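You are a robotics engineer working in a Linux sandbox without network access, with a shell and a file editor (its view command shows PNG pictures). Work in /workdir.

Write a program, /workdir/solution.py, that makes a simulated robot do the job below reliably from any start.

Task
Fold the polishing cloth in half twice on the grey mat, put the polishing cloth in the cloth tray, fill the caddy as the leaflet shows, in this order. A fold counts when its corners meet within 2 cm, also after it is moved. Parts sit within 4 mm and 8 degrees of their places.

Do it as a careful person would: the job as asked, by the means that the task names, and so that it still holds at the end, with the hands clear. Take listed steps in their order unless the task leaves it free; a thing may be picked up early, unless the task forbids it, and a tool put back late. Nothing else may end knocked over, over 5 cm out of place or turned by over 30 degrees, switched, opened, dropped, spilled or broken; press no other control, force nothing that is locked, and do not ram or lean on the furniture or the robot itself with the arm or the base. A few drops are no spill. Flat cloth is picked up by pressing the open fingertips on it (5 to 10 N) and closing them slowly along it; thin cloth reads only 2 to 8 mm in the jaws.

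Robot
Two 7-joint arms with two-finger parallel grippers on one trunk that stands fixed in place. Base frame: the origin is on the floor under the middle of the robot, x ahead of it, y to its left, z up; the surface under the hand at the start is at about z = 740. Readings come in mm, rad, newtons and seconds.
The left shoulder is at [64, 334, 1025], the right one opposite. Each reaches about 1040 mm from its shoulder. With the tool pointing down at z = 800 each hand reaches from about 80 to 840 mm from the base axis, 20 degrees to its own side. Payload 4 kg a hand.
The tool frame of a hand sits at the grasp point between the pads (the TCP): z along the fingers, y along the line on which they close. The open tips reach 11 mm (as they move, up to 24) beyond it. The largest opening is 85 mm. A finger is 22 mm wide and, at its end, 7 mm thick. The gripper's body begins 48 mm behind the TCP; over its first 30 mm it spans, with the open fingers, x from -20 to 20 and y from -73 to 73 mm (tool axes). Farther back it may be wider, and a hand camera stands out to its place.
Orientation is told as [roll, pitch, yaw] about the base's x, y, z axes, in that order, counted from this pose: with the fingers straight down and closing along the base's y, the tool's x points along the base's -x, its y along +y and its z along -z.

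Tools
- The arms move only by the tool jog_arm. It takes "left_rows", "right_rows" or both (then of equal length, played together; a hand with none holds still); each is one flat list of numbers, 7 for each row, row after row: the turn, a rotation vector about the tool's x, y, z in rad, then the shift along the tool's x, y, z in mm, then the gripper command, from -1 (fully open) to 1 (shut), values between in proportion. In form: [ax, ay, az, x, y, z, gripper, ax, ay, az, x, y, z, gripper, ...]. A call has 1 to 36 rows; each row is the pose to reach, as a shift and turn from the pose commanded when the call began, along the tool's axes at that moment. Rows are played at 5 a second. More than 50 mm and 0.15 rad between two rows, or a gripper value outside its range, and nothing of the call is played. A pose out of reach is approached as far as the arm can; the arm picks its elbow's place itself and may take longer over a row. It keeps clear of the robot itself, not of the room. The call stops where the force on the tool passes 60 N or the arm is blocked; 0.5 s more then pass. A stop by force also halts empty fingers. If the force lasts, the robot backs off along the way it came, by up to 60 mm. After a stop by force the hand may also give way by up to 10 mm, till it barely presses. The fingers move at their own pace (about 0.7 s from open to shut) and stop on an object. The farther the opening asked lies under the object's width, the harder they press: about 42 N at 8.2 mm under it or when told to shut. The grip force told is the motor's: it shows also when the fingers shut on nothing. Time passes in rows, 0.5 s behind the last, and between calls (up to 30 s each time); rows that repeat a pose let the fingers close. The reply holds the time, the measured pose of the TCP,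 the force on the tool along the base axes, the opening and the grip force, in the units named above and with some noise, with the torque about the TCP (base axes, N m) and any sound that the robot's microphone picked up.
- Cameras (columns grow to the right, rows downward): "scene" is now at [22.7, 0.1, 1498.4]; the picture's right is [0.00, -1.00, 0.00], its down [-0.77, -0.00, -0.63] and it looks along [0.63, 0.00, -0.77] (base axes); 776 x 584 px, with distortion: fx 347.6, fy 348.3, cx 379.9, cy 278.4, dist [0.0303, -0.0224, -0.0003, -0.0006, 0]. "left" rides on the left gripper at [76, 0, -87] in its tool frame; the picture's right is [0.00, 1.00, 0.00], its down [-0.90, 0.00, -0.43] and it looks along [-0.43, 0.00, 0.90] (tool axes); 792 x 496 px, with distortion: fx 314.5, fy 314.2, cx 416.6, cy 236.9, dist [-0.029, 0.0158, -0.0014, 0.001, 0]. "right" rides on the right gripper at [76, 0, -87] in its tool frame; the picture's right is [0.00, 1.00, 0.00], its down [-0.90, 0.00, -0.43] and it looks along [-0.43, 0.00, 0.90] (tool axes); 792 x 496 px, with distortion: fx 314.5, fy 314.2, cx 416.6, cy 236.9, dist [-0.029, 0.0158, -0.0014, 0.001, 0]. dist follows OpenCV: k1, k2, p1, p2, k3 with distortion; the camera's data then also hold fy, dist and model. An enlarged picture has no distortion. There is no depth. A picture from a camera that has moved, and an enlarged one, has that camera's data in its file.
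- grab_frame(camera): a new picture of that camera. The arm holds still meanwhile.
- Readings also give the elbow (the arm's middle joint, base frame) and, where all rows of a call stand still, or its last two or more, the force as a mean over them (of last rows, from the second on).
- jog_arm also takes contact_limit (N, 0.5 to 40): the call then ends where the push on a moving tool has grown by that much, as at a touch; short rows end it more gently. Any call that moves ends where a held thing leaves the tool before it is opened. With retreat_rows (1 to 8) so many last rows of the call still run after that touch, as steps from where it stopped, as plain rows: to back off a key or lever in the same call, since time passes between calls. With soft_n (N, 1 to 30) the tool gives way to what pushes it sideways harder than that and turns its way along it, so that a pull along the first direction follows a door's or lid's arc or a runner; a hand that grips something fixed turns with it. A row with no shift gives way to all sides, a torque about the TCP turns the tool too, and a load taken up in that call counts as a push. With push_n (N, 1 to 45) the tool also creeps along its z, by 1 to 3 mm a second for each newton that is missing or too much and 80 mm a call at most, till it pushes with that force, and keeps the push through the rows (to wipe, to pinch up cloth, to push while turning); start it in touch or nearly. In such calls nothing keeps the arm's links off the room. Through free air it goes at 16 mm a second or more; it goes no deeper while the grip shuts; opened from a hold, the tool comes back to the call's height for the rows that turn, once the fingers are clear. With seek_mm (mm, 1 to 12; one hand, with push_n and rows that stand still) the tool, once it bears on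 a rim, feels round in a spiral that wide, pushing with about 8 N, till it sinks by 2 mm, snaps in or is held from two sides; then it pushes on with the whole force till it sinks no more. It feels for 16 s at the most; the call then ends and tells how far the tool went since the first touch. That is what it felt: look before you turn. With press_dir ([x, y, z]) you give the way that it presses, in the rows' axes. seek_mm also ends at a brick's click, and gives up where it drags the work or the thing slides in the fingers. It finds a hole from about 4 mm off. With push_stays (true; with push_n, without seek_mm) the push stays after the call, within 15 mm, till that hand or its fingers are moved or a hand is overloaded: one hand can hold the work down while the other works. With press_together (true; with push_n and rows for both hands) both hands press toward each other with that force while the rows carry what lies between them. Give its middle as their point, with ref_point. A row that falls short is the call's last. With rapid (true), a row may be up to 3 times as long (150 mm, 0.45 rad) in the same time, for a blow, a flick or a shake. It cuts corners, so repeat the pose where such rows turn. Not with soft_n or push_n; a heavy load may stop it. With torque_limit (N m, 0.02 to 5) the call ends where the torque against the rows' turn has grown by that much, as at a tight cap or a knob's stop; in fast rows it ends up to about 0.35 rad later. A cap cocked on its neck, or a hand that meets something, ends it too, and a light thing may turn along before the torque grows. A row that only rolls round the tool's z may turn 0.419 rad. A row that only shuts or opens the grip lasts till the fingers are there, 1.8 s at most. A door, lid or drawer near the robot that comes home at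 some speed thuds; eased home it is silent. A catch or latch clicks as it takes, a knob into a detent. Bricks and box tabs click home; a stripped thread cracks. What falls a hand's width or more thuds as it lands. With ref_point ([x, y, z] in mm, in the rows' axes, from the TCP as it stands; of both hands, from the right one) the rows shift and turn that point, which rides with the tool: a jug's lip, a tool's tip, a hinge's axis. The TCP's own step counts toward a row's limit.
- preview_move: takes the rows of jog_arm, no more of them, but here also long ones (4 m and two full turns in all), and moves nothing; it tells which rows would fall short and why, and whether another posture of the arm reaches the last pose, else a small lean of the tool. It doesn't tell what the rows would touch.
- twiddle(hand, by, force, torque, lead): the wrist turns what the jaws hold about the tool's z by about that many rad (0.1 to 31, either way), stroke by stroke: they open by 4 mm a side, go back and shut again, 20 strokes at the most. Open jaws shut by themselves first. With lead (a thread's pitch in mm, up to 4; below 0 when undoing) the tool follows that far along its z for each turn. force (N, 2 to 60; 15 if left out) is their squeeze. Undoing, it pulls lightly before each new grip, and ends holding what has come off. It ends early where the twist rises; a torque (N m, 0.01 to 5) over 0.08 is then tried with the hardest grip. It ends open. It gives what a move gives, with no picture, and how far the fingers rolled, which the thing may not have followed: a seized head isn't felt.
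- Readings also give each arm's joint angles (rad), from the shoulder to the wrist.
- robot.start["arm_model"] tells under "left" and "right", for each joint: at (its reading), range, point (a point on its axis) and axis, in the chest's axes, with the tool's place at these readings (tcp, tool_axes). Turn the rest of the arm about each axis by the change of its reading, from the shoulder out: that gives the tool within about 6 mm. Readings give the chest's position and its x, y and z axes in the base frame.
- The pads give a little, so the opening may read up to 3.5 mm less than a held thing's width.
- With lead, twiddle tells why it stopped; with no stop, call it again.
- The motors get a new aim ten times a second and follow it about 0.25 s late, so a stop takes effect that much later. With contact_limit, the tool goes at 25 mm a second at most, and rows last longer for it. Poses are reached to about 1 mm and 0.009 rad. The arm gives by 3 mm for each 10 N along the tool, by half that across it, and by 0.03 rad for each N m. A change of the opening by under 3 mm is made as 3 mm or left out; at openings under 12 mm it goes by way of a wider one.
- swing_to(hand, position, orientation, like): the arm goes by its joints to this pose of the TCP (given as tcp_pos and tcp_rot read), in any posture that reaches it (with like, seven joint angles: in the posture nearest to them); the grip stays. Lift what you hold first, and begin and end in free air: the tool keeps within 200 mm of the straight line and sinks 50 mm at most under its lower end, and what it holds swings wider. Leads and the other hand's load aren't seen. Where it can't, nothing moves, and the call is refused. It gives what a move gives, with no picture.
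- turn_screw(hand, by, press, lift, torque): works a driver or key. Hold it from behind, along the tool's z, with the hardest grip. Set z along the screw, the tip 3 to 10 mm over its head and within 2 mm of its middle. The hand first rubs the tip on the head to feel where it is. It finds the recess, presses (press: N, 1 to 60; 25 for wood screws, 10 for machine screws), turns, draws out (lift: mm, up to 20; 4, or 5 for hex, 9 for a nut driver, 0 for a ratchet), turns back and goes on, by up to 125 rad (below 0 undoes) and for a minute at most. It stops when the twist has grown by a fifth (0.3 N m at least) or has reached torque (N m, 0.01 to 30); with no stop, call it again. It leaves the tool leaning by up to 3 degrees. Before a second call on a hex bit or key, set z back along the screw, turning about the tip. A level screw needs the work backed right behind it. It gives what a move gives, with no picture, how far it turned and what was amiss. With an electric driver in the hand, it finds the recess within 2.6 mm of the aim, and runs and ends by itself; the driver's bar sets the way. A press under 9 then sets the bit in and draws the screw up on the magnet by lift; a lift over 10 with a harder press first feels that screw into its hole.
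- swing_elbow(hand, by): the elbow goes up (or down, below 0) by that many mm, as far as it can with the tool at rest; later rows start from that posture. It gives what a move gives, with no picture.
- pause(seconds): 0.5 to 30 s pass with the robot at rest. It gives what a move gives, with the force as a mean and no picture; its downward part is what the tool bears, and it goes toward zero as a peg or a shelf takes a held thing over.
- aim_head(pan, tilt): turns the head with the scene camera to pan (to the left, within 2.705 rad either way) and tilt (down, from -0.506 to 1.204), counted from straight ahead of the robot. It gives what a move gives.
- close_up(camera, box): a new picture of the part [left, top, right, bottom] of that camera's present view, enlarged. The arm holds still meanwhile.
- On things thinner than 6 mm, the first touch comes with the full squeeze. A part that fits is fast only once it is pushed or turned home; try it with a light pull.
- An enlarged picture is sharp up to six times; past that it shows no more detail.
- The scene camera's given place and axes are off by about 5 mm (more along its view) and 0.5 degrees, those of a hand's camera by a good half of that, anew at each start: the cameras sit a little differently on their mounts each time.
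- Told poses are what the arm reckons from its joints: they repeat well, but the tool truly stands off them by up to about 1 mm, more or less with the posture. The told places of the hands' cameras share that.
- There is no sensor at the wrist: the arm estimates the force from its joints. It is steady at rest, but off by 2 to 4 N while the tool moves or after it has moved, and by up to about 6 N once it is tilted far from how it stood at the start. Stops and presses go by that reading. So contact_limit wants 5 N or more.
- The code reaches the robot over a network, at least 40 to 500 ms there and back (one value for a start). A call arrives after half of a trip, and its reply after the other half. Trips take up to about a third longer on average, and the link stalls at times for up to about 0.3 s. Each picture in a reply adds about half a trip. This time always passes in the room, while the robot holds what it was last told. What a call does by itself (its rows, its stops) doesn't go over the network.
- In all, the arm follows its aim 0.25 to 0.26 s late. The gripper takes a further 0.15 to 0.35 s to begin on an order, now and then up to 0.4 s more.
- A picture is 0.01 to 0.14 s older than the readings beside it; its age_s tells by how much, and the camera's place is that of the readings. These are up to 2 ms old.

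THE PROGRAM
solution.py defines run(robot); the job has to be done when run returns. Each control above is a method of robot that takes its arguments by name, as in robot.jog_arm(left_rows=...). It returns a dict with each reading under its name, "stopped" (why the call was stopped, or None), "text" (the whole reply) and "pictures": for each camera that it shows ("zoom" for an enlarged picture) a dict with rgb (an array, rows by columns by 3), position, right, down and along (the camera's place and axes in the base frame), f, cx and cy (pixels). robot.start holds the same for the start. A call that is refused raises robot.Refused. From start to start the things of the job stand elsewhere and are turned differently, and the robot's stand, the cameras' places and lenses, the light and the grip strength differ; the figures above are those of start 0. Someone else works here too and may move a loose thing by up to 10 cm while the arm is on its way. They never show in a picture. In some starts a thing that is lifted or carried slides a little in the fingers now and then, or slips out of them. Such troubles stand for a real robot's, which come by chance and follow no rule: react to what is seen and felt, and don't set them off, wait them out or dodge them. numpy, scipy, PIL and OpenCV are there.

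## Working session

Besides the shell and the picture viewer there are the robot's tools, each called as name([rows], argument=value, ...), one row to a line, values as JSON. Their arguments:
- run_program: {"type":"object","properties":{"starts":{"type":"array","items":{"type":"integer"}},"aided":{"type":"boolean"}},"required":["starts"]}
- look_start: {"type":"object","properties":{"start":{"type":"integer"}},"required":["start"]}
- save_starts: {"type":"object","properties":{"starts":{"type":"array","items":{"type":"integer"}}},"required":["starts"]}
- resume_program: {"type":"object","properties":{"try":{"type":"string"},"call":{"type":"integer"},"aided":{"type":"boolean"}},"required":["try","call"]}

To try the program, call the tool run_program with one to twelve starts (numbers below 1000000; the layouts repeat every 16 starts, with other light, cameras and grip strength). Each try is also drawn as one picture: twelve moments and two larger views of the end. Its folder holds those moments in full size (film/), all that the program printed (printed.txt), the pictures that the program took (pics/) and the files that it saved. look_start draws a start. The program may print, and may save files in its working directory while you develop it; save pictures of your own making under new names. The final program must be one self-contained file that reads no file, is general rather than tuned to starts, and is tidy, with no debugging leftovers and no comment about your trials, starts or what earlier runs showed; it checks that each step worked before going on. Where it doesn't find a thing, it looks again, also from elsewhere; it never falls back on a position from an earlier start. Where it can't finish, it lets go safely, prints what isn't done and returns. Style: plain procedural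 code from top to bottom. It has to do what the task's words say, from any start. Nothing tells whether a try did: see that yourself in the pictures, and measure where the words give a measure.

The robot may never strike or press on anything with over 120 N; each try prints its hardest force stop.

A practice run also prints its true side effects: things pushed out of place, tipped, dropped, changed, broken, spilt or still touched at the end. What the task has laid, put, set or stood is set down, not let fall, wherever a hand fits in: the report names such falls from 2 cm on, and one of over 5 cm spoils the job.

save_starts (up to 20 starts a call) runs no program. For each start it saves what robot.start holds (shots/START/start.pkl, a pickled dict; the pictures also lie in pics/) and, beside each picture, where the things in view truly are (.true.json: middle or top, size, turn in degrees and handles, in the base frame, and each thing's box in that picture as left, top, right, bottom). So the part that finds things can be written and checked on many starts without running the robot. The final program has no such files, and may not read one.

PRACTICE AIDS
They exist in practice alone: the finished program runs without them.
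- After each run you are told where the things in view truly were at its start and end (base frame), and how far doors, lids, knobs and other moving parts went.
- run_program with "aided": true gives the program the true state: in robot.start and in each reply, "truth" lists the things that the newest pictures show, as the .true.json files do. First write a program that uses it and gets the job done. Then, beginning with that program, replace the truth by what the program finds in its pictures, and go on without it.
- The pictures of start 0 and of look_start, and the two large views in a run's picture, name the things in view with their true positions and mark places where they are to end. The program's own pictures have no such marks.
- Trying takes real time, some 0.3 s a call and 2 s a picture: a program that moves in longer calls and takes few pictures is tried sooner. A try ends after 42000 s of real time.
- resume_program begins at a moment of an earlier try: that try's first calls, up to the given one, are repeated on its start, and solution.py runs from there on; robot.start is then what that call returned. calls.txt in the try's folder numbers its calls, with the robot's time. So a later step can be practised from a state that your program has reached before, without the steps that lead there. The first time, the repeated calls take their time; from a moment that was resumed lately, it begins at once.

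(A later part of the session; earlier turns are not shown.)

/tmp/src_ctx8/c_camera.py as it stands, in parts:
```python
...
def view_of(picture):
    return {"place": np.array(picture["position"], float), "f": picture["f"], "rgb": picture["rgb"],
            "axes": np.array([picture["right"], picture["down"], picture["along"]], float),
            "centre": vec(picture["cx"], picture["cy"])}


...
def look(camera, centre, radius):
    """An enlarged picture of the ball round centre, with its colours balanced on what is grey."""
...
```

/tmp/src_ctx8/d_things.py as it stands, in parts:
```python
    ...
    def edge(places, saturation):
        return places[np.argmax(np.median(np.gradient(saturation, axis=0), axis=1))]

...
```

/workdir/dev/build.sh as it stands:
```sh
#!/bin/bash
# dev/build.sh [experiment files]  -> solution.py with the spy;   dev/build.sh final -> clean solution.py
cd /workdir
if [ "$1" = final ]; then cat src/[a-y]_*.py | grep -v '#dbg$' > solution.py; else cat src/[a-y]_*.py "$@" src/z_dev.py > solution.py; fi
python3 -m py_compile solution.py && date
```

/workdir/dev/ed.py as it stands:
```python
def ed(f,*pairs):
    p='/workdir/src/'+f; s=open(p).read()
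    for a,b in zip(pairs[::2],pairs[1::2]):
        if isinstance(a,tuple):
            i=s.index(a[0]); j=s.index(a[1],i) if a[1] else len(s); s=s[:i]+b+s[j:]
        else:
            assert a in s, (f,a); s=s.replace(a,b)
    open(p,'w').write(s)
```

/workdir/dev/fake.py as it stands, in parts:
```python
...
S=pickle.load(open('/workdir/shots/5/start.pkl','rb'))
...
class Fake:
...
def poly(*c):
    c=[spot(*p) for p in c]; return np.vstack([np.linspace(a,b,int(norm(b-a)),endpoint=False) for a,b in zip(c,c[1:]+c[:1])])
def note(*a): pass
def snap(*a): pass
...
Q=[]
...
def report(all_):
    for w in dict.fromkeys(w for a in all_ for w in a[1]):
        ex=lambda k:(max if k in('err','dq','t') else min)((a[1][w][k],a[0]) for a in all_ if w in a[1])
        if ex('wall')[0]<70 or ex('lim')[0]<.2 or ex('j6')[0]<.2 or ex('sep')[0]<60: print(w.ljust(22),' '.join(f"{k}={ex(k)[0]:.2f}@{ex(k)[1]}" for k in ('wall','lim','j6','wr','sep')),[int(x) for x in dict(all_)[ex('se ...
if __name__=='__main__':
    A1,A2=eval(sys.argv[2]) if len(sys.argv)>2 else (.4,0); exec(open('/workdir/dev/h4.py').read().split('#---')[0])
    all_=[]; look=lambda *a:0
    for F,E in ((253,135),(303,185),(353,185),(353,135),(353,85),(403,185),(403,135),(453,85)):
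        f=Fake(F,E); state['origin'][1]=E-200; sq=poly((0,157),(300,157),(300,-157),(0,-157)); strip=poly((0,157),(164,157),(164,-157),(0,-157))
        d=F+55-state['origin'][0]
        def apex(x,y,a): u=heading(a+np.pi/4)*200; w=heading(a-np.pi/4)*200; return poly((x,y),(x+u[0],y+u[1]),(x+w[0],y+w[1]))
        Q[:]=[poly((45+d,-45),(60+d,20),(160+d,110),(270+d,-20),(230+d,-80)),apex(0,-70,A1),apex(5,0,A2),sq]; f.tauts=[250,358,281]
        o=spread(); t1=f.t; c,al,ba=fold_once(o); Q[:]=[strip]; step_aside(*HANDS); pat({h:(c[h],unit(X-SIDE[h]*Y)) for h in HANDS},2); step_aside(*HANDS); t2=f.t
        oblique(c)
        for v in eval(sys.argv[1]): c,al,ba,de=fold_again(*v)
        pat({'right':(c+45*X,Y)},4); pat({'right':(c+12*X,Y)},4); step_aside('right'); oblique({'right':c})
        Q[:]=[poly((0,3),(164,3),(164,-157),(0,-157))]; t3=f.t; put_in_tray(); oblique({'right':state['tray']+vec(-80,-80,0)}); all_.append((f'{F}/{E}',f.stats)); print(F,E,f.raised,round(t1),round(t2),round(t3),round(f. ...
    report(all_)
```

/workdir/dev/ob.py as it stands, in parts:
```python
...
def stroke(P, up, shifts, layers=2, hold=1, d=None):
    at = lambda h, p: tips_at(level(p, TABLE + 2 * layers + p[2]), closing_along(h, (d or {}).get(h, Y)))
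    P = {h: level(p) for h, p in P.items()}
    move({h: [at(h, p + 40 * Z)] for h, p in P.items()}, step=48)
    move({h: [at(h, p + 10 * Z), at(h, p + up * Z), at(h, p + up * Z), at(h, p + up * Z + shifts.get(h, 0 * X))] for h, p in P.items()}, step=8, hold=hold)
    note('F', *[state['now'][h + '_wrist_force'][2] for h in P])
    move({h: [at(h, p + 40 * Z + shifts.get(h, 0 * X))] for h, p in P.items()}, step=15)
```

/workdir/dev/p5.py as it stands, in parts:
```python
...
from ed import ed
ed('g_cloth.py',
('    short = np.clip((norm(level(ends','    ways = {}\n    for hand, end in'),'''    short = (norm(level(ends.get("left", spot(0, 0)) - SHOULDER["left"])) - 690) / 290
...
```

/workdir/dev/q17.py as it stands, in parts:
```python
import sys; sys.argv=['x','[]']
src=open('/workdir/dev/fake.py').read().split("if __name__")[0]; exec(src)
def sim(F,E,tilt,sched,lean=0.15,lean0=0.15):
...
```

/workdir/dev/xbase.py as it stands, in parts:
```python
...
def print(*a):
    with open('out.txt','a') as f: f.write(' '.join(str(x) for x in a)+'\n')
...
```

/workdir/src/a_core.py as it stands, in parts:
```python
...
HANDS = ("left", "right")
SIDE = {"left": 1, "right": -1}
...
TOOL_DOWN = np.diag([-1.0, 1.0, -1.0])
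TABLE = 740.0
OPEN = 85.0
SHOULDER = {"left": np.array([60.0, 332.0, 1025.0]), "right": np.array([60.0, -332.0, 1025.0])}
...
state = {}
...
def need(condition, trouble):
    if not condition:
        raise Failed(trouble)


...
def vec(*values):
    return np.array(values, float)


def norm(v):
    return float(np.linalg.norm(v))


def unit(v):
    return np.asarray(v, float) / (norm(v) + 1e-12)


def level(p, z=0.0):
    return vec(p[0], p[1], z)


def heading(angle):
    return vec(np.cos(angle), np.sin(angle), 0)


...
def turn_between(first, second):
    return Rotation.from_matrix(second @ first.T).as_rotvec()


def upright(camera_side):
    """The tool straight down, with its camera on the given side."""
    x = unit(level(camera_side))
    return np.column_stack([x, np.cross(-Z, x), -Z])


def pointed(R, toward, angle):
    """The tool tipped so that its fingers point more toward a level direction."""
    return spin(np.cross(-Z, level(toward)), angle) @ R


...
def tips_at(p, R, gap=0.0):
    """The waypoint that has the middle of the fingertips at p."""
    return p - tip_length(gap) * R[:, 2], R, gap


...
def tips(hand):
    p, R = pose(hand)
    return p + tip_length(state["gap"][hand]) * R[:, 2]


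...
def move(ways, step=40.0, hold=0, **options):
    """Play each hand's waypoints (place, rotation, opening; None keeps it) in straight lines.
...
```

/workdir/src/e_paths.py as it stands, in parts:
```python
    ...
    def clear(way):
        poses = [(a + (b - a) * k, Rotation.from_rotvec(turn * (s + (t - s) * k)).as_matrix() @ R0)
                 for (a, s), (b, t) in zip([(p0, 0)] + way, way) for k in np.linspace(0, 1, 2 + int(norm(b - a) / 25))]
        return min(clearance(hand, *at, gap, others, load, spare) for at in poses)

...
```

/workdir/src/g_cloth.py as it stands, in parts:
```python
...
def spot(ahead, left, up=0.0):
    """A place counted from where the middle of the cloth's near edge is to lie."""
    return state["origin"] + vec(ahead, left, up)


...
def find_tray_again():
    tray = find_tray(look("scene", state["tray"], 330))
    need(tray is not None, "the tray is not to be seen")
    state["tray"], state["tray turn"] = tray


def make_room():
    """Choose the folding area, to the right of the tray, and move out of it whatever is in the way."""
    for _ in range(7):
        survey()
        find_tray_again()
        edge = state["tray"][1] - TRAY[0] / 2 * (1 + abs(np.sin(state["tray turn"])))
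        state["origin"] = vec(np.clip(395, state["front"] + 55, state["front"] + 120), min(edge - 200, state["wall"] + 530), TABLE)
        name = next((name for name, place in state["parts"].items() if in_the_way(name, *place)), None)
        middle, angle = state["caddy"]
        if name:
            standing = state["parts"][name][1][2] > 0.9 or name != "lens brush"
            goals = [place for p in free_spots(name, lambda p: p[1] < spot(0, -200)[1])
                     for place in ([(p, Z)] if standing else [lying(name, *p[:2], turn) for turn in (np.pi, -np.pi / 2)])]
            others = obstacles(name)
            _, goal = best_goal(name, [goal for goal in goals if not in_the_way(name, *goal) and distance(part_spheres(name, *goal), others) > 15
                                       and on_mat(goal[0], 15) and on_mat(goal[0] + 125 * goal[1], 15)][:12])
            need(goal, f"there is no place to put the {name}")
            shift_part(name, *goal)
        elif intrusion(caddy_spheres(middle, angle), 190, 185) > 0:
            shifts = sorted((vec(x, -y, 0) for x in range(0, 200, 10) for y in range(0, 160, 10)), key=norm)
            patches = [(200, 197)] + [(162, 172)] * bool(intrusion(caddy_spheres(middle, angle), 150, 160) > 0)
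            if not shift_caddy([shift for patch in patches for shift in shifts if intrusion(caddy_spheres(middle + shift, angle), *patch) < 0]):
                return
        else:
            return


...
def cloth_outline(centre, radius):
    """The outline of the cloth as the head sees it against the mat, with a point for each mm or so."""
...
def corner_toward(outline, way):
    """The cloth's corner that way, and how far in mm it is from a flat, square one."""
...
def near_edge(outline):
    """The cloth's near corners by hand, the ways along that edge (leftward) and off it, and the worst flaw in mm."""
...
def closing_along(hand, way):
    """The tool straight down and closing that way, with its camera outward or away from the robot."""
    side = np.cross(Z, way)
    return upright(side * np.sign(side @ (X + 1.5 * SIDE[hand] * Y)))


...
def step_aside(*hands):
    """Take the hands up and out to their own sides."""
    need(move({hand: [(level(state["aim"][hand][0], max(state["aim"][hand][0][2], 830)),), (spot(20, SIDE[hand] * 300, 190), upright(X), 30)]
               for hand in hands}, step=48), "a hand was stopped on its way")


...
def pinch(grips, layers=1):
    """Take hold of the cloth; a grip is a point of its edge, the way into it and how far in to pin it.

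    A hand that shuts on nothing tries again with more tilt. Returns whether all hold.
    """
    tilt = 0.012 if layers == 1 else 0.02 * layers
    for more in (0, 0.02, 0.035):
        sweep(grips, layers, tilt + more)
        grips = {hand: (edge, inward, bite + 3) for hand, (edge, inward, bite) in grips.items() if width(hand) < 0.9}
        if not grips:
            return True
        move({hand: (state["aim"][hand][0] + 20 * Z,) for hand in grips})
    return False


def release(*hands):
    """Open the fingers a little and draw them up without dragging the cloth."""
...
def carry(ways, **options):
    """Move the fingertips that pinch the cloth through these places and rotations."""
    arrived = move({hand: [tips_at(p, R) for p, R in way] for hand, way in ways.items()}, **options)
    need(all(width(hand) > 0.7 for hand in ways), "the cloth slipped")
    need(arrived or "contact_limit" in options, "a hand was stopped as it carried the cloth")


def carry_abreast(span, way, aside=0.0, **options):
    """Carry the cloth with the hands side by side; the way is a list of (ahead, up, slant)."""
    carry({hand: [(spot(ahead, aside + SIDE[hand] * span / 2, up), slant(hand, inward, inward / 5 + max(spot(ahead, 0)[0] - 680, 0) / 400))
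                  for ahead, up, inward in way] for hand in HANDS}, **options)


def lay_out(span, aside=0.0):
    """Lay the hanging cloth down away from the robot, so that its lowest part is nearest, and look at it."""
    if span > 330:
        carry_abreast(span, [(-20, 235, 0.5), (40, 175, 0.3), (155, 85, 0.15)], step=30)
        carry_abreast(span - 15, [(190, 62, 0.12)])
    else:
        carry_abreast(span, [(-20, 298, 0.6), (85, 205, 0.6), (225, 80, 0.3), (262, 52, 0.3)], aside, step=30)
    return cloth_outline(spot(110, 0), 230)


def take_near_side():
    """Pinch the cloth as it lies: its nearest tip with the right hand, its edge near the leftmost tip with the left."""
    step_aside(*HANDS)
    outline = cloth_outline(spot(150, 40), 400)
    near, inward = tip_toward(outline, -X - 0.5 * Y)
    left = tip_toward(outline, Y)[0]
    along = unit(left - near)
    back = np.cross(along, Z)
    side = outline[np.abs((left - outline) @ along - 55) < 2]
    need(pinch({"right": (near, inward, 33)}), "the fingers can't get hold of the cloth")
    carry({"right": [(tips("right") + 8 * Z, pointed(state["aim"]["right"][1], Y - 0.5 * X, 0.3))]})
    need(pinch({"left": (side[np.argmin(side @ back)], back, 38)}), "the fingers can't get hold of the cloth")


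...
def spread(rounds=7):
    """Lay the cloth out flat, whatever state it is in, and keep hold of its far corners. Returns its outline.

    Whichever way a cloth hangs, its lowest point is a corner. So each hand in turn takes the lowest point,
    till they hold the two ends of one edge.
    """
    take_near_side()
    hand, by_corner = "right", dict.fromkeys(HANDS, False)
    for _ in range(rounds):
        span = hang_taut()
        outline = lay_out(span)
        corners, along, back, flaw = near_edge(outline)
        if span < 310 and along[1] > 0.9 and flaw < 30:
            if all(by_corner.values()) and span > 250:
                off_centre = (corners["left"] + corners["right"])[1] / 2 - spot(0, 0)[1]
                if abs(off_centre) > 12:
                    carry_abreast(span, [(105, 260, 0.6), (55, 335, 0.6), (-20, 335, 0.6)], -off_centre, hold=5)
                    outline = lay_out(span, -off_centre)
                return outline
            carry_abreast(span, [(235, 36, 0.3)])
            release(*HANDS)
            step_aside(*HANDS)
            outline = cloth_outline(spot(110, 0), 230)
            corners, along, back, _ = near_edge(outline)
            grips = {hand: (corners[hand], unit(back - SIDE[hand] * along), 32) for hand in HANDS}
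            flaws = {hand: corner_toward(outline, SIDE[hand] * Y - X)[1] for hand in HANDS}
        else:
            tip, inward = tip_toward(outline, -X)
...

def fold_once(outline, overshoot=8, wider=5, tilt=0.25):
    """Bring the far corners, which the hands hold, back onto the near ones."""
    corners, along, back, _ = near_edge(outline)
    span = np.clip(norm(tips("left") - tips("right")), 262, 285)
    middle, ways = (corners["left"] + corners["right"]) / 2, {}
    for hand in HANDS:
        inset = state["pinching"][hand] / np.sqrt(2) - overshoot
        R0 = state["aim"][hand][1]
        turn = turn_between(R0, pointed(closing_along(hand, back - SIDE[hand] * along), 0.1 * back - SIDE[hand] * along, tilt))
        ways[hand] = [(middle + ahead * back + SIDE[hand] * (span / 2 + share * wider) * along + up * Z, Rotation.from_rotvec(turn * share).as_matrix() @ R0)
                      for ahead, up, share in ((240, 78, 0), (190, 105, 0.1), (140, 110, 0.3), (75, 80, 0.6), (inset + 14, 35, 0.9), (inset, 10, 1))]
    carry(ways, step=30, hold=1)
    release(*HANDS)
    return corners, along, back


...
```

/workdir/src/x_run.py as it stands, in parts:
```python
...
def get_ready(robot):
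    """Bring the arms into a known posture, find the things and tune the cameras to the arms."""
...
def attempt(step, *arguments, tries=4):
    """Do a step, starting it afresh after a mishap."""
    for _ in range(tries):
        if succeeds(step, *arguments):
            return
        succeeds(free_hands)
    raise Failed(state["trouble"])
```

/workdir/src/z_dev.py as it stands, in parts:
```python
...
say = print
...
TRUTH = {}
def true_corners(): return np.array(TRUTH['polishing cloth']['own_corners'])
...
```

```bash
cd /workdir
python3 - <<'E'
exec(open('/workdir/dev/ed.py').read())
ed('g_cloth.py',
'min(edge - 200, state["wall"] + 530)','min(edge - 207, state["wall"] + 530)',
'tilt = 0.012 if layers == 1 else 0.02 * layers','tilt = 0.012 if layers == 1 else 0.07',
('def lay_out(','def take_near_side'),
'''def lay_out(span, aside=0.0, drag=0.0):
    """Lay the hanging cloth down away from the robot, so that its lowest part is nearest, and look at it."""
    if span > 330:
        carry_abreast(span, [(-20, 235, 0.5), (40, 175, 0.3), (155, 85, 0.15)], step=30)
        carry_abreast(span - 15, [(190, 62, 0.12)])
    else:
        carry_abreast(span, [(-20 - drag, 298, 0.6), (85 - drag, 205, 0.6), (225 - drag, 80, 0.3), (262, 52, 0.3)], aside, step=30)
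    return cloth_outline(spot(110, 0), 230)


def straighten(span, outline):
    """Lay the cloth, held by two corners, down anew till its near edge lies straight and centred. Returns its outline or None."""
    aside = 0.0
    for tries in range(3):
        corners, along, _, flaw = near_edge(outline)
        off_centre = (corners["left"] + corners["right"])[1] / 2 - spot(0, 0)[1]
        if flaw < 11 + 2 * tries and -15 < off_centre < 8 and along[1] > 0.99:
            return outline
        if tries < 2:
            aside = np.clip(aside - off_centre * (flaw < 16), -40, 40)
            carry_abreast(span, [(105, 260, 0.6), (55, 335, 0.6), (-20, 335, 0.6)], aside, hold=4)
            outline = lay_out(span, aside, 55)
    return None


''',
('        outline = lay_out(span)\n','            carry_abreast(span, [(235, 36, 0.3)])'),
'''        by_edge = 270 < span < 308
        outline = lay_out(span, drag=30 * by_edge)
        corners, along, back, flaw = near_edge(outline)
        by_edge = by_edge and along[1] > 0.9 and flaw < (45 if all(by_corner.values()) else 12)
        if by_edge or (span < 310 and along[1] > 0.9 and flaw < 20):
            outline = by_edge and straighten(span, outline)
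            if np.ndim(outline):
                return outline
''',
('def fold_once(',None),
'''def fold_once(outline):
    """Bring the far corners, which the hands hold, back onto the near ones. Returns these and the ways along and off their edge."""
    corners, along, back, _ = near_edge(outline)
    span = np.clip(norm(tips("left") - tips("right")), 262, 285)
    middle, ways = (corners["left"] + corners["right"]) / 2 - 5 * along, {}
    for hand in HANDS:
        inset = state["pinching"][hand] / np.sqrt(2) + 2
        R0 = state["aim"][hand][1]
        turn = turn_between(R0, pointed(closing_along(hand, back - SIDE[hand] * along), 0.1 * back - SIDE[hand] * along, 0.25))
        ways[hand] = [(middle + ahead * back + SIDE[hand] * (span / 2 + 5 * share) * along + up * Z, Rotation.from_rotvec(turn * share).as_matrix() @ R0)
                      for ahead, up, share in ((240, 78, 0), (190, 105, 0.1), (140, 110, 0.3), (85, 80, 0.6), (inset + 14, 35, 0.9), (inset, 10, 1))]
    if not succeeds(carry, ways, step=30, hold=1):
        need(all(norm(tips(hand) - way[-1][0]) < 100 for hand, way in ways.items()), "the cloth slipped")
        move({hand: tips_at(*way[-1]) for hand, way in ways.items()}, step=20)
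    release(*HANDS)
    return corners, along, back


def pat(places, height):
    """Tip over what stands up at the top layer's rim and press it flat; a place is a point of the rim and the way in."""
    def way(*stops):
        return {hand: [tips_at(level(place + inside * inward, TABLE + height + up), closing_along(hand, inward)) for inside, up in stops]
                for hand, (place, inward) in places.items()}

    need(move(way((46, 60), (46, 20)), step=48), "a hand was stopped on its way to the cloth")
    move(way((12, 17), (8, 8), (8, -3.5)), step=10, hold=1)
    note('F', *[state['now'][hand + '_wrist_force'][2] for hand in places]) #dbg
    move(way((8, 15), (8, 50)))


def rub(strokes, height):
    """Draw the top layer along with the shut fingertips; a stroke is a place and a shift. Short ones are left out."""
    strokes = {hand: stroke for hand, stroke in strokes.items() if norm(stroke[1]) > 3.5}

    def way(*stops):
        return {hand: [tips_at(level(place + share * shift, TABLE + height + up), closing_along(hand, Y)) for share, up in stops]
                for hand, (place, shift) in strokes.items()}

    if strokes:
        note('rub', *[x for hand, (p, s) in strokes.items() for x in (hand, p - state['origin'], s)]) #dbg
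        need(move(way((0, 70), (0, 30)), step=48), "a hand was stopped on its way to the cloth")
        move(way((0, 10), (0, -2), (0, -2), (1, -2)), step=8, hold=1)
        note('F', *[state['now'][hand + '_wrist_force'][2] for hand in strokes]) #dbg
        move(way((1, 15), (1, 60)), step=45)


def peek(places, height):
    """Look aslant at near corners of the cloth; a place is a corner and its side. Returns where the top layer's lie."""
    ways, centres = {}, {}
    for hand, (corner, side) in places.items():
        outward, centres[hand] = heading(2.1 * side), level(corner + 12 * X - 8 * side * Y, TABLE + height)
        R = pointed(upright(outward), -outward, 0.12)
        eye = centres[hand] + 125 * outward + 150 * Z
        ways[hand] = [(eye - R @ state["cameras"][hand]["place"], R, OPEN)]
    need(move(ways, step=48, hold=1), "a hand was stopped on its way")
    return {hand: top_corner(look(hand, centres[hand], 58), corner, side, height) for hand, (corner, side) in places.items()}


def match_corners(corners, along, back):
    """Rub the top layer till its corners lie on the two below, a little to the right for the turn that follows."""
    inward = {hand: unit(back - SIDE[hand] * along) for hand in HANDS}
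    pat({hand: (corners[hand], inward[hand]) for hand in HANDS}, 4)
    for tries in range(5):
        tops = peek({hand: (corners[hand], SIDE[hand]) for hand in HANDS}, 4)
        errors = {hand: level(corners[hand] - (5.5 + 2.5 * SIDE[hand]) * along - tops[hand]) for hand in HANDS}
        note('errors', *errors.values()) #dbg
        need(max(map(norm, errors.values())) < 60, "the first fold is far out")
        left, right = (errors[hand] @ along for hand in HANDS)
        aside, stretch = 0.4 * left + 0.6 * right, max(left - right - 8, 0) / 2
        if max(abs(aside), stretch, *(abs(error @ back) for error in errors.values())) < 4.5 + tries:
            return
        rub({hand: (tops[hand] + 110 * back - 22 * SIDE[hand] * along, 1.3 * max(errors[hand] @ back, 0) * back) for hand in HANDS}, 4)
        rub({hand: (tops[hand] + max(errors[hand] @ back, 0) * back + 25 * inward[hand],
                    max(SIDE[hand] * aside + stretch, 0) * SIDE[hand] * along + min(errors[hand] @ back, 0) * back) for hand in HANDS}, 4)
    need(max(map(norm, errors.values())) < 14, "the corners of the first fold won't meet")


def fold_again(corners, along, back):
    """Take the left end of the doubled cloth with both hands and turn it over onto the right end, like a page."""
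    step_aside(*HANDS)
    outline = cloth_outline(spot(80, 0), 200)

    def rim(end, ahead):
        points = outline[np.abs((outline - corners[end]) @ back - ahead) < 6]
        need(len(points), "the cloth is not where it was")
        return corners[end] + ahead * back + SIDE[end] * np.max(SIDE[end] * (points - corners[end]) @ along) * along

    depth = np.max(((outline - corners["left"]) @ back)[(corners["left"] - outline) @ along < 60], initial=0) - 7
    note('depth', depth) #dbg
    need(130 < depth < 180, "the first fold is not in half")
    places = {"left": depth - 14, "right": 62}
    for hand, ahead in places.items():
        need(pinch({hand: (rim("left", ahead), -along, 46)}, layers=2), "the fingers missed the cloth")
        if hand == "left":
            carry({hand: [(tips(hand) + 14 * Z, pointed(pointed(upright(back), -back, 0.2), -along, 0.9))]})
    ends = {"left": rim("right", places["left"] - 2) + (state["pinching"]["left"] + 5) * along,
            "right": corners["right"] + (places["right"] - 1) * back + ((corners["left"] - tips("right")) @ along + 11) * along}
    short = (norm(level(ends["left"] - SHOULDER["left"])) - 690) / 290
    lasts = {"left": pointed(pointed(upright(back), back, np.clip(short / 2, -0.1, 0.2)), -along, max(short + 0.1, 0.54)),
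             "right": pointed(pointed(upright(back), back, 0.15 + np.clip(short / 2, 0, 0.15)), along, 0.36)}
    ways = {}
    for hand, end in ends.items():
        start, first = level(tips(hand), TABLE), state["aim"][hand][1]
        turn = turn_between(first, lasts[hand])
        ways[hand] = [(start + share * (end - start) + up * Z, Rotation.from_rotvec(turn * share).as_matrix() @ first)
                      for share, up in ((0.1, 38), (0.3, 74), (0.5, 90), (0.7, 76), (0.88, 45), (1, 17))]
    carry(ways, step=30, hold=1)
    move({hand: (state["aim"][hand][0] + 3 * Z, None, 26) for hand in HANDS}, hold=1)
    state["pinching"].clear()
    wiped = {hand: state["aim"][hand][0] - 46 * along - 6 * Z for hand in HANDS}
    move({"left": [(wiped["left"],), (wiped["left"] + vec(0, 40, 60),)],
          "right": [(wiped["right"],), (wiped["right"] + 60 * Z, pointed(upright(X), X, 0.15))]}, step=15)
    step_aside("left")
    for ahead in (places["right"], 14):
        pat({"right": (corners["right"] + ahead * back, along)}, 8)


def match_top_corner(hand, goal, along, height):
    """Rub the uppermost of the four corners onto the goal."""
    back = np.cross(along, Z)
    for tries in range(4):
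        top = peek({hand: (goal, -1)}, height)[hand]
        error = level(goal - top)
        note('error', error) #dbg
        need(norm(error) < 50, "the second fold is far out")
        if norm(error) < 6 + 2 * tries:
            return
        inward = max(error @ along, 0) * along + max(error @ back, 0) * back
        rub({hand: (top + 100 * unit(inward) + 25 * unit(along + back), 1.2 * inward)}, height)
        rub({hand: (top + inward + 25 * unit(along + back), error - inward)}, height)


def put_in_tray():
    """Take the folded cloth by its last crease and draw it into the tray. Returns the way from its corners to that crease."""
    step_aside(*HANDS)
    find_tray_again()
    outline = cloth_outline(spot(80, -70), 150)
    far, near = (corner_toward(outline, Y + side * X)[0] for side in (1, -1))
    inward = np.cross(unit(far - near), Z)
    crease = outline[np.argmin(np.linalg.norm(outline - (far + near) / 2 + 5 * X, axis=1))]
    need(pinch({"left": (crease, inward, 45)}, layers=3), "the fingers missed the folded cloth")
    left = heading(state["tray turn"] + np.pi / 2)
    R, end = pointed(closing_along("left", left), -left, 0.5), state["tray"] + 41 * left
    way = [tips("left") + vec(20, 10, 30), end - 190 * left + 70 * Z, end - 60 * left + 70 * Z, end + 20 * Z]
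    carry({"left": [(p, R) for p in way]}, step=25, hold=1)
    release("left")
    move({"left": (spot(-20, 480, 200), upright(X))})
    return left
''')
E
cat > dev/j1.py <<'E'


def top_corner(view, corner, side, height):
    k = true_corners(); want = state['want'][side]
    note('K', 'peek', k - state['origin'], TRUTH['polishing cloth']['top_z'] - 740, round(cdist(k, k).max()))
    return k[want]
def fold_all():
    make_room(); note('origin', state['origin'], state['front'])
    o = spread(5); k = true_corners(); far = np.argsort(-k[:, 2] - k[:, 0]); note('K', 'flat', k - state['origin'])
    state['want'] = {s: max(far[:2], key=lambda i: s * k[i, 1]) for s in (1, -1)}; last = max(far[2:], key=lambda i: k[i, 1])
    corners, along, back = fold_once(o)
    match_corners(corners, along, back)
    fold_again(corners, along, back); state['want'] = {-1: last}
    match_top_corner('right', corners['right'] - 1 * along, along, 8)
    left = put_in_tray()
    c = corner_toward(cloth_outline(state['tray'], 150), -X - Y)[0]; k = true_corners()
    note('tray', c - state['origin'], state['tray'] - state['origin'])
    match_top_corner('left', level(np.delete(k, last, 0).mean(0), TABLE), left, 12)
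    move({"left": (spot(-20, 480, 200), upright(X))}); snap('end', state['tray'], 150); k = true_corners(); say('spread', round(cdist(k, k).max(), 1))
def experiment(robot):
    get_ready(robot)
    try: attempt(fold_all, tries=1)
    except Failed as e: say('gave up cloth', e); snap('lost', spot(100, 0), 300)
E
python3 - <<'E'
s=open('/workdir/dev/fake.py').read()
i=s.index("if __name__")
s=s[:i]+'''if __name__=='__main__':
    A1,A2=.4,0; all_=[]; look=lambda *a:0; ERR=[]
    def top_corner(v,c,side,h): return c+(ERR.pop(0) if ERR else -(5.5+2.5*side)*Y*(h==4))
    def succeeds(f,*a,**k): f(*a,**k); return True
    for F,E in ((253,135),(303,185),(353,185),(353,135),(353,85),(403,185),(403,135),(453,85)):
        f=Fake(F,E); state['origin'][1]=E-207; sq=poly((0,157),(300,157),(300,-157),(0,-157)); strip=poly((0,157),(164,157),(164,-157),(0,-157))
        for h in HANDS:
            v,(p,R)=view_of(S['pictures'][h]),(np.array(S[h+'_tcp_pos']),Rotation.from_euler('xyz',S[h+'_tcp_rot']).as_matrix()@TOOL_DOWN); state.setdefault('cameras',{})[h]=dict(place=R.T@(v['place']-p))
        d=F+55-state['origin'][0]
        def apex(x,y,a): u=heading(a+np.pi/4)*200; w=heading(a-np.pi/4)*200; return poly((x,y),(x+u[0],y+u[1]),(x+w[0],y+w[1]))
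        Q[:]=[poly((45+d,-45),(60+d,20),(160+d,110),(270+d,-20),(230+d,-80)),apex(0,-70,A1),apex(5,0,A2),sq+20*Y,sq]; f.tauts=[250,358,281]
        o=spread(); t1=f.t; c,al,ba=fold_once(o); Q[:]=[strip]; ERR[:]=[vec(-15,5,0),vec(-15,10,0),vec(15,-25,0),vec(10,5,0)]; match_corners(c,al,ba); t2=f.t
        fold_again(c,al,ba); ERR[:]=[vec(-10,15,0),vec(10,-15,0)]; match_top_corner('right',c['right'],al,8)
        Q[:]=[poly((0,3),(164,3),(164,-157),(0,-157))]; t3=f.t; l=put_in_tray(); ERR[:]=[vec(-10,15,0),vec(10,-15,0)]; match_top_corner('left',state['tray']+vec(-80,-75,0),l,12)
        all_.append((f'{F}/{E}',f.stats)); print(F,E,f.raised,round(t1),round(t2),round(t3),round(f.t))
    report(all_)
'''
open('/workdir/dev/fake.py','w').write(s)
E
python3 dev/fake.py 2>&1 | cut -c1-220 | tail -40
```

```text
253 135 0 93 139 223 285
303 185 0 93 139 223 285
353 185 0 93 139 221 284
353 135 0 94 139 221 284
353 85 0 94 139 221 284
403 185 0 94 139 221 284
403 135 0 94 139 221 284
453 85 0 94 140 222 284
sweep<take_near_side1211 wall=197.88@303/185 lim=0.48@253/135 j6=0.44@253/135 wr=34.38@453/85 sep=34.38@453/85 [15, 15, 5, 8]
hang_taut<spread       wall=55.61@353/185 lim=0.43@453/85 j6=0.49@253/135 wr=52.32@453/85 sep=51.13@453/85 [14, 9, 0, 14]
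lay_out<spread         wall=63.66@353/185 lim=0.39@253/135 j6=0.69@253/135 wr=239.00@453/85 sep=204.44@453/85 [3, 2, 14, 17]
peek<match_corners     wall=174.50@453/85 lim=0.19@253/135 j6=0.40@253/135 wr=180.65@453/85 sep=127.82@453/85 [8, 9, 0, 16]
sweep<fold_again1358   wall=108.50@353/85 lim=0.47@253/135 j6=0.60@353/85 wr=90.76@403/135 sep=3.89@403/135 [8, 18, 4, 6]
fold_again1372         wall=85.57@253/135 lim=0.29@253/135 j6=0.01@353/85 wr=85.96@453/85 sep=19.39@253/135 [8, 18, 11, 13]
fold_again1373         wall=85.22@253/135 lim=0.29@253/135 j6=0.02@353/85 wr=85.96@453/85 sep=13.19@253/135 [8, 18, 0, 2]
fold_again1376         wall=40.85@253/135 lim=0.28@253/135 j6=0.03@353/85 wr=63.74@453/85 sep=13.19@253/135 [8, 18, 0, 4]
step_aside<fold_again1378 wall=194.52@303/185 lim=0.38@253/135 j6=0.42@253/135 wr=63.74@453/85 sep=14.84@453/85 [8, 18, 0, 10]
peek<match_top_corner  wall=108.50@253/135 lim=0.20@253/135 j6=0.40@253/135 wr=350.40@453/85 sep=324.02@453/85 [8, 9, 0, 16]
```

```bash
cd /workdir; python3 - <<'E'
exec(open('/workdir/dev/ed.py').read())
ed('g_cloth.py','TABLE + height + up), closing_along(hand, Y)) for share, up in stops]','TABLE + height + up), upright(state["aim"][hand][1][:, 0])) for share, up in stops]')
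E
python3 dev/fake.py 2>&1 | cut -c1-220 | grep -E 'BAD|rub|peek|^[0-9]'; dev/build.sh dev/j1.py; sed -n '/^def spread/,/^def fold_once/p' src/g_cloth.py
```

```text
253 135 0 93 129 203 255
303 185 0 93 129 203 255
353 185 0 93 129 201 254
353 135 0 94 129 201 254
353 85 0 94 129 201 254
403 185 0 94 129 201 254
403 135 0 94 129 201 254
453 85 0 94 130 202 254
peek<match_corners     wall=175.03@453/85 lim=0.19@253/135 j6=0.41@253/135 wr=219.40@403/135 sep=204.85@453/85 [8, 9, 0, 11]
peek<match_top_corner  wall=108.50@253/135 lim=0.20@253/135 j6=0.42@253/135 wr=359.23@453/85 sep=335.28@453/85 [8, 9, 0, 16]
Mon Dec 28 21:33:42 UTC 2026
def spread(rounds=7):
    """Lay the cloth out flat, whatever state it is in, and keep hold of its far corners. Returns its outline.

    Whichever way a cloth hangs, its lowest point is a corner. So each hand in turn takes the lowest point,
    till they hold the two ends of one edge.
    """
    take_near_side()
    hand, by_corner = "right", dict.fromkeys(HANDS, False)
    for _ in range(rounds):
        span = hang_taut()
        by_edge = 270 < span < 308
        outline = lay_out(span, drag=30 * by_edge)
        corners, along, back, flaw = near_edge(outline)
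        by_edge = by_edge and along[1] > 0.9 and flaw < (45 if all(by_corner.values()) else 12)
        if by_edge or (span < 310 and along[1] > 0.9 and flaw < 20):
            outline = by_edge and straighten(span, outline)
            if np.ndim(outline):
                return outline
            carry_abreast(span, [(235, 36, 0.3)])
            release(*HANDS)
            step_aside(*HANDS)
            outline = cloth_outline(spot(110, 0), 230)
            corners, along, back, _ = near_edge(outline)
            grips = {hand: (corners[hand], unit(back - SIDE[hand] * along), 32) for hand in HANDS}
            flaws = {hand: corner_toward(outline, SIDE[hand] * Y - X)[1] for hand in HANDS}
        else:
            tip, inward = tip_toward(outline, -X)
            ahead, left, _ = tip - state["origin"]
            if -SIDE[hand] * left > min(120, 150 - 1.2 * ahead) or not within_reach(hand, tip + 32 * inward):
                hand = OTHER[hand]
            if span <= 330:
                carry_abreast(span, [(240, 48, 0.6)])
            release(hand)
            grips, flaws = {hand: (tip, inward, 32)}, {hand: corner_toward(outline, -X)[1]}
            note('tip', hand, tip - state['origin'], inward, flaws[hand]) #dbg
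            hand = OTHER[hand]
        need(pinch(grips), "the fingers can't get hold of the cloth")
        by_corner.update({hand: flaw < 14 and width(hand) < 3.6 for hand, flaw in flaws.items()})
    raise Failed("the cloth won't lie flat")


def fold_once(outline):
```

```bash
cd /workdir; for d in runs/019*; do echo $d $(grep '^taut' $d/out.txt | awk '{printf "%d ", $3-5}'); done
```

```text
runs/019_start1003 134 353 275
runs/019_start1008 124 350 287
runs/019_start1028 197 345 279
runs/019_start1050 121 338 295
runs/019_start867 123 268 261
runs/019_start888 104 307 403 281 278
runs/019_start909 133 342 277 256
runs/019_start914 121 361 277
runs/019_start935 105 301 274
runs/019_start956 167 362 286
runs/019_start961 138 363 281
runs/019_start982 128 346 278
```

```bash
cd /workdir; python3 - <<'E'
exec(open('/workdir/dev/ed.py').read())
ed('g_cloth.py','by_edge = 270 < span < 308','by_edge = 255 < span < 308',
'''        by_edge = by_edge and along[1] > 0.9 and flaw < (45 if all(by_corner.values()) else 12)
''','''        full_length = min(corner[0] for corner in corners.values()) < spot(16, 0)[0]
        by_edge = by_edge and full_length and along[1] > 0.9 and flaw < (45 if all(by_corner.values()) else 12)
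''')
E
dev/build.sh dev/j1.py
```

```text
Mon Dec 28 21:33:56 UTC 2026
```

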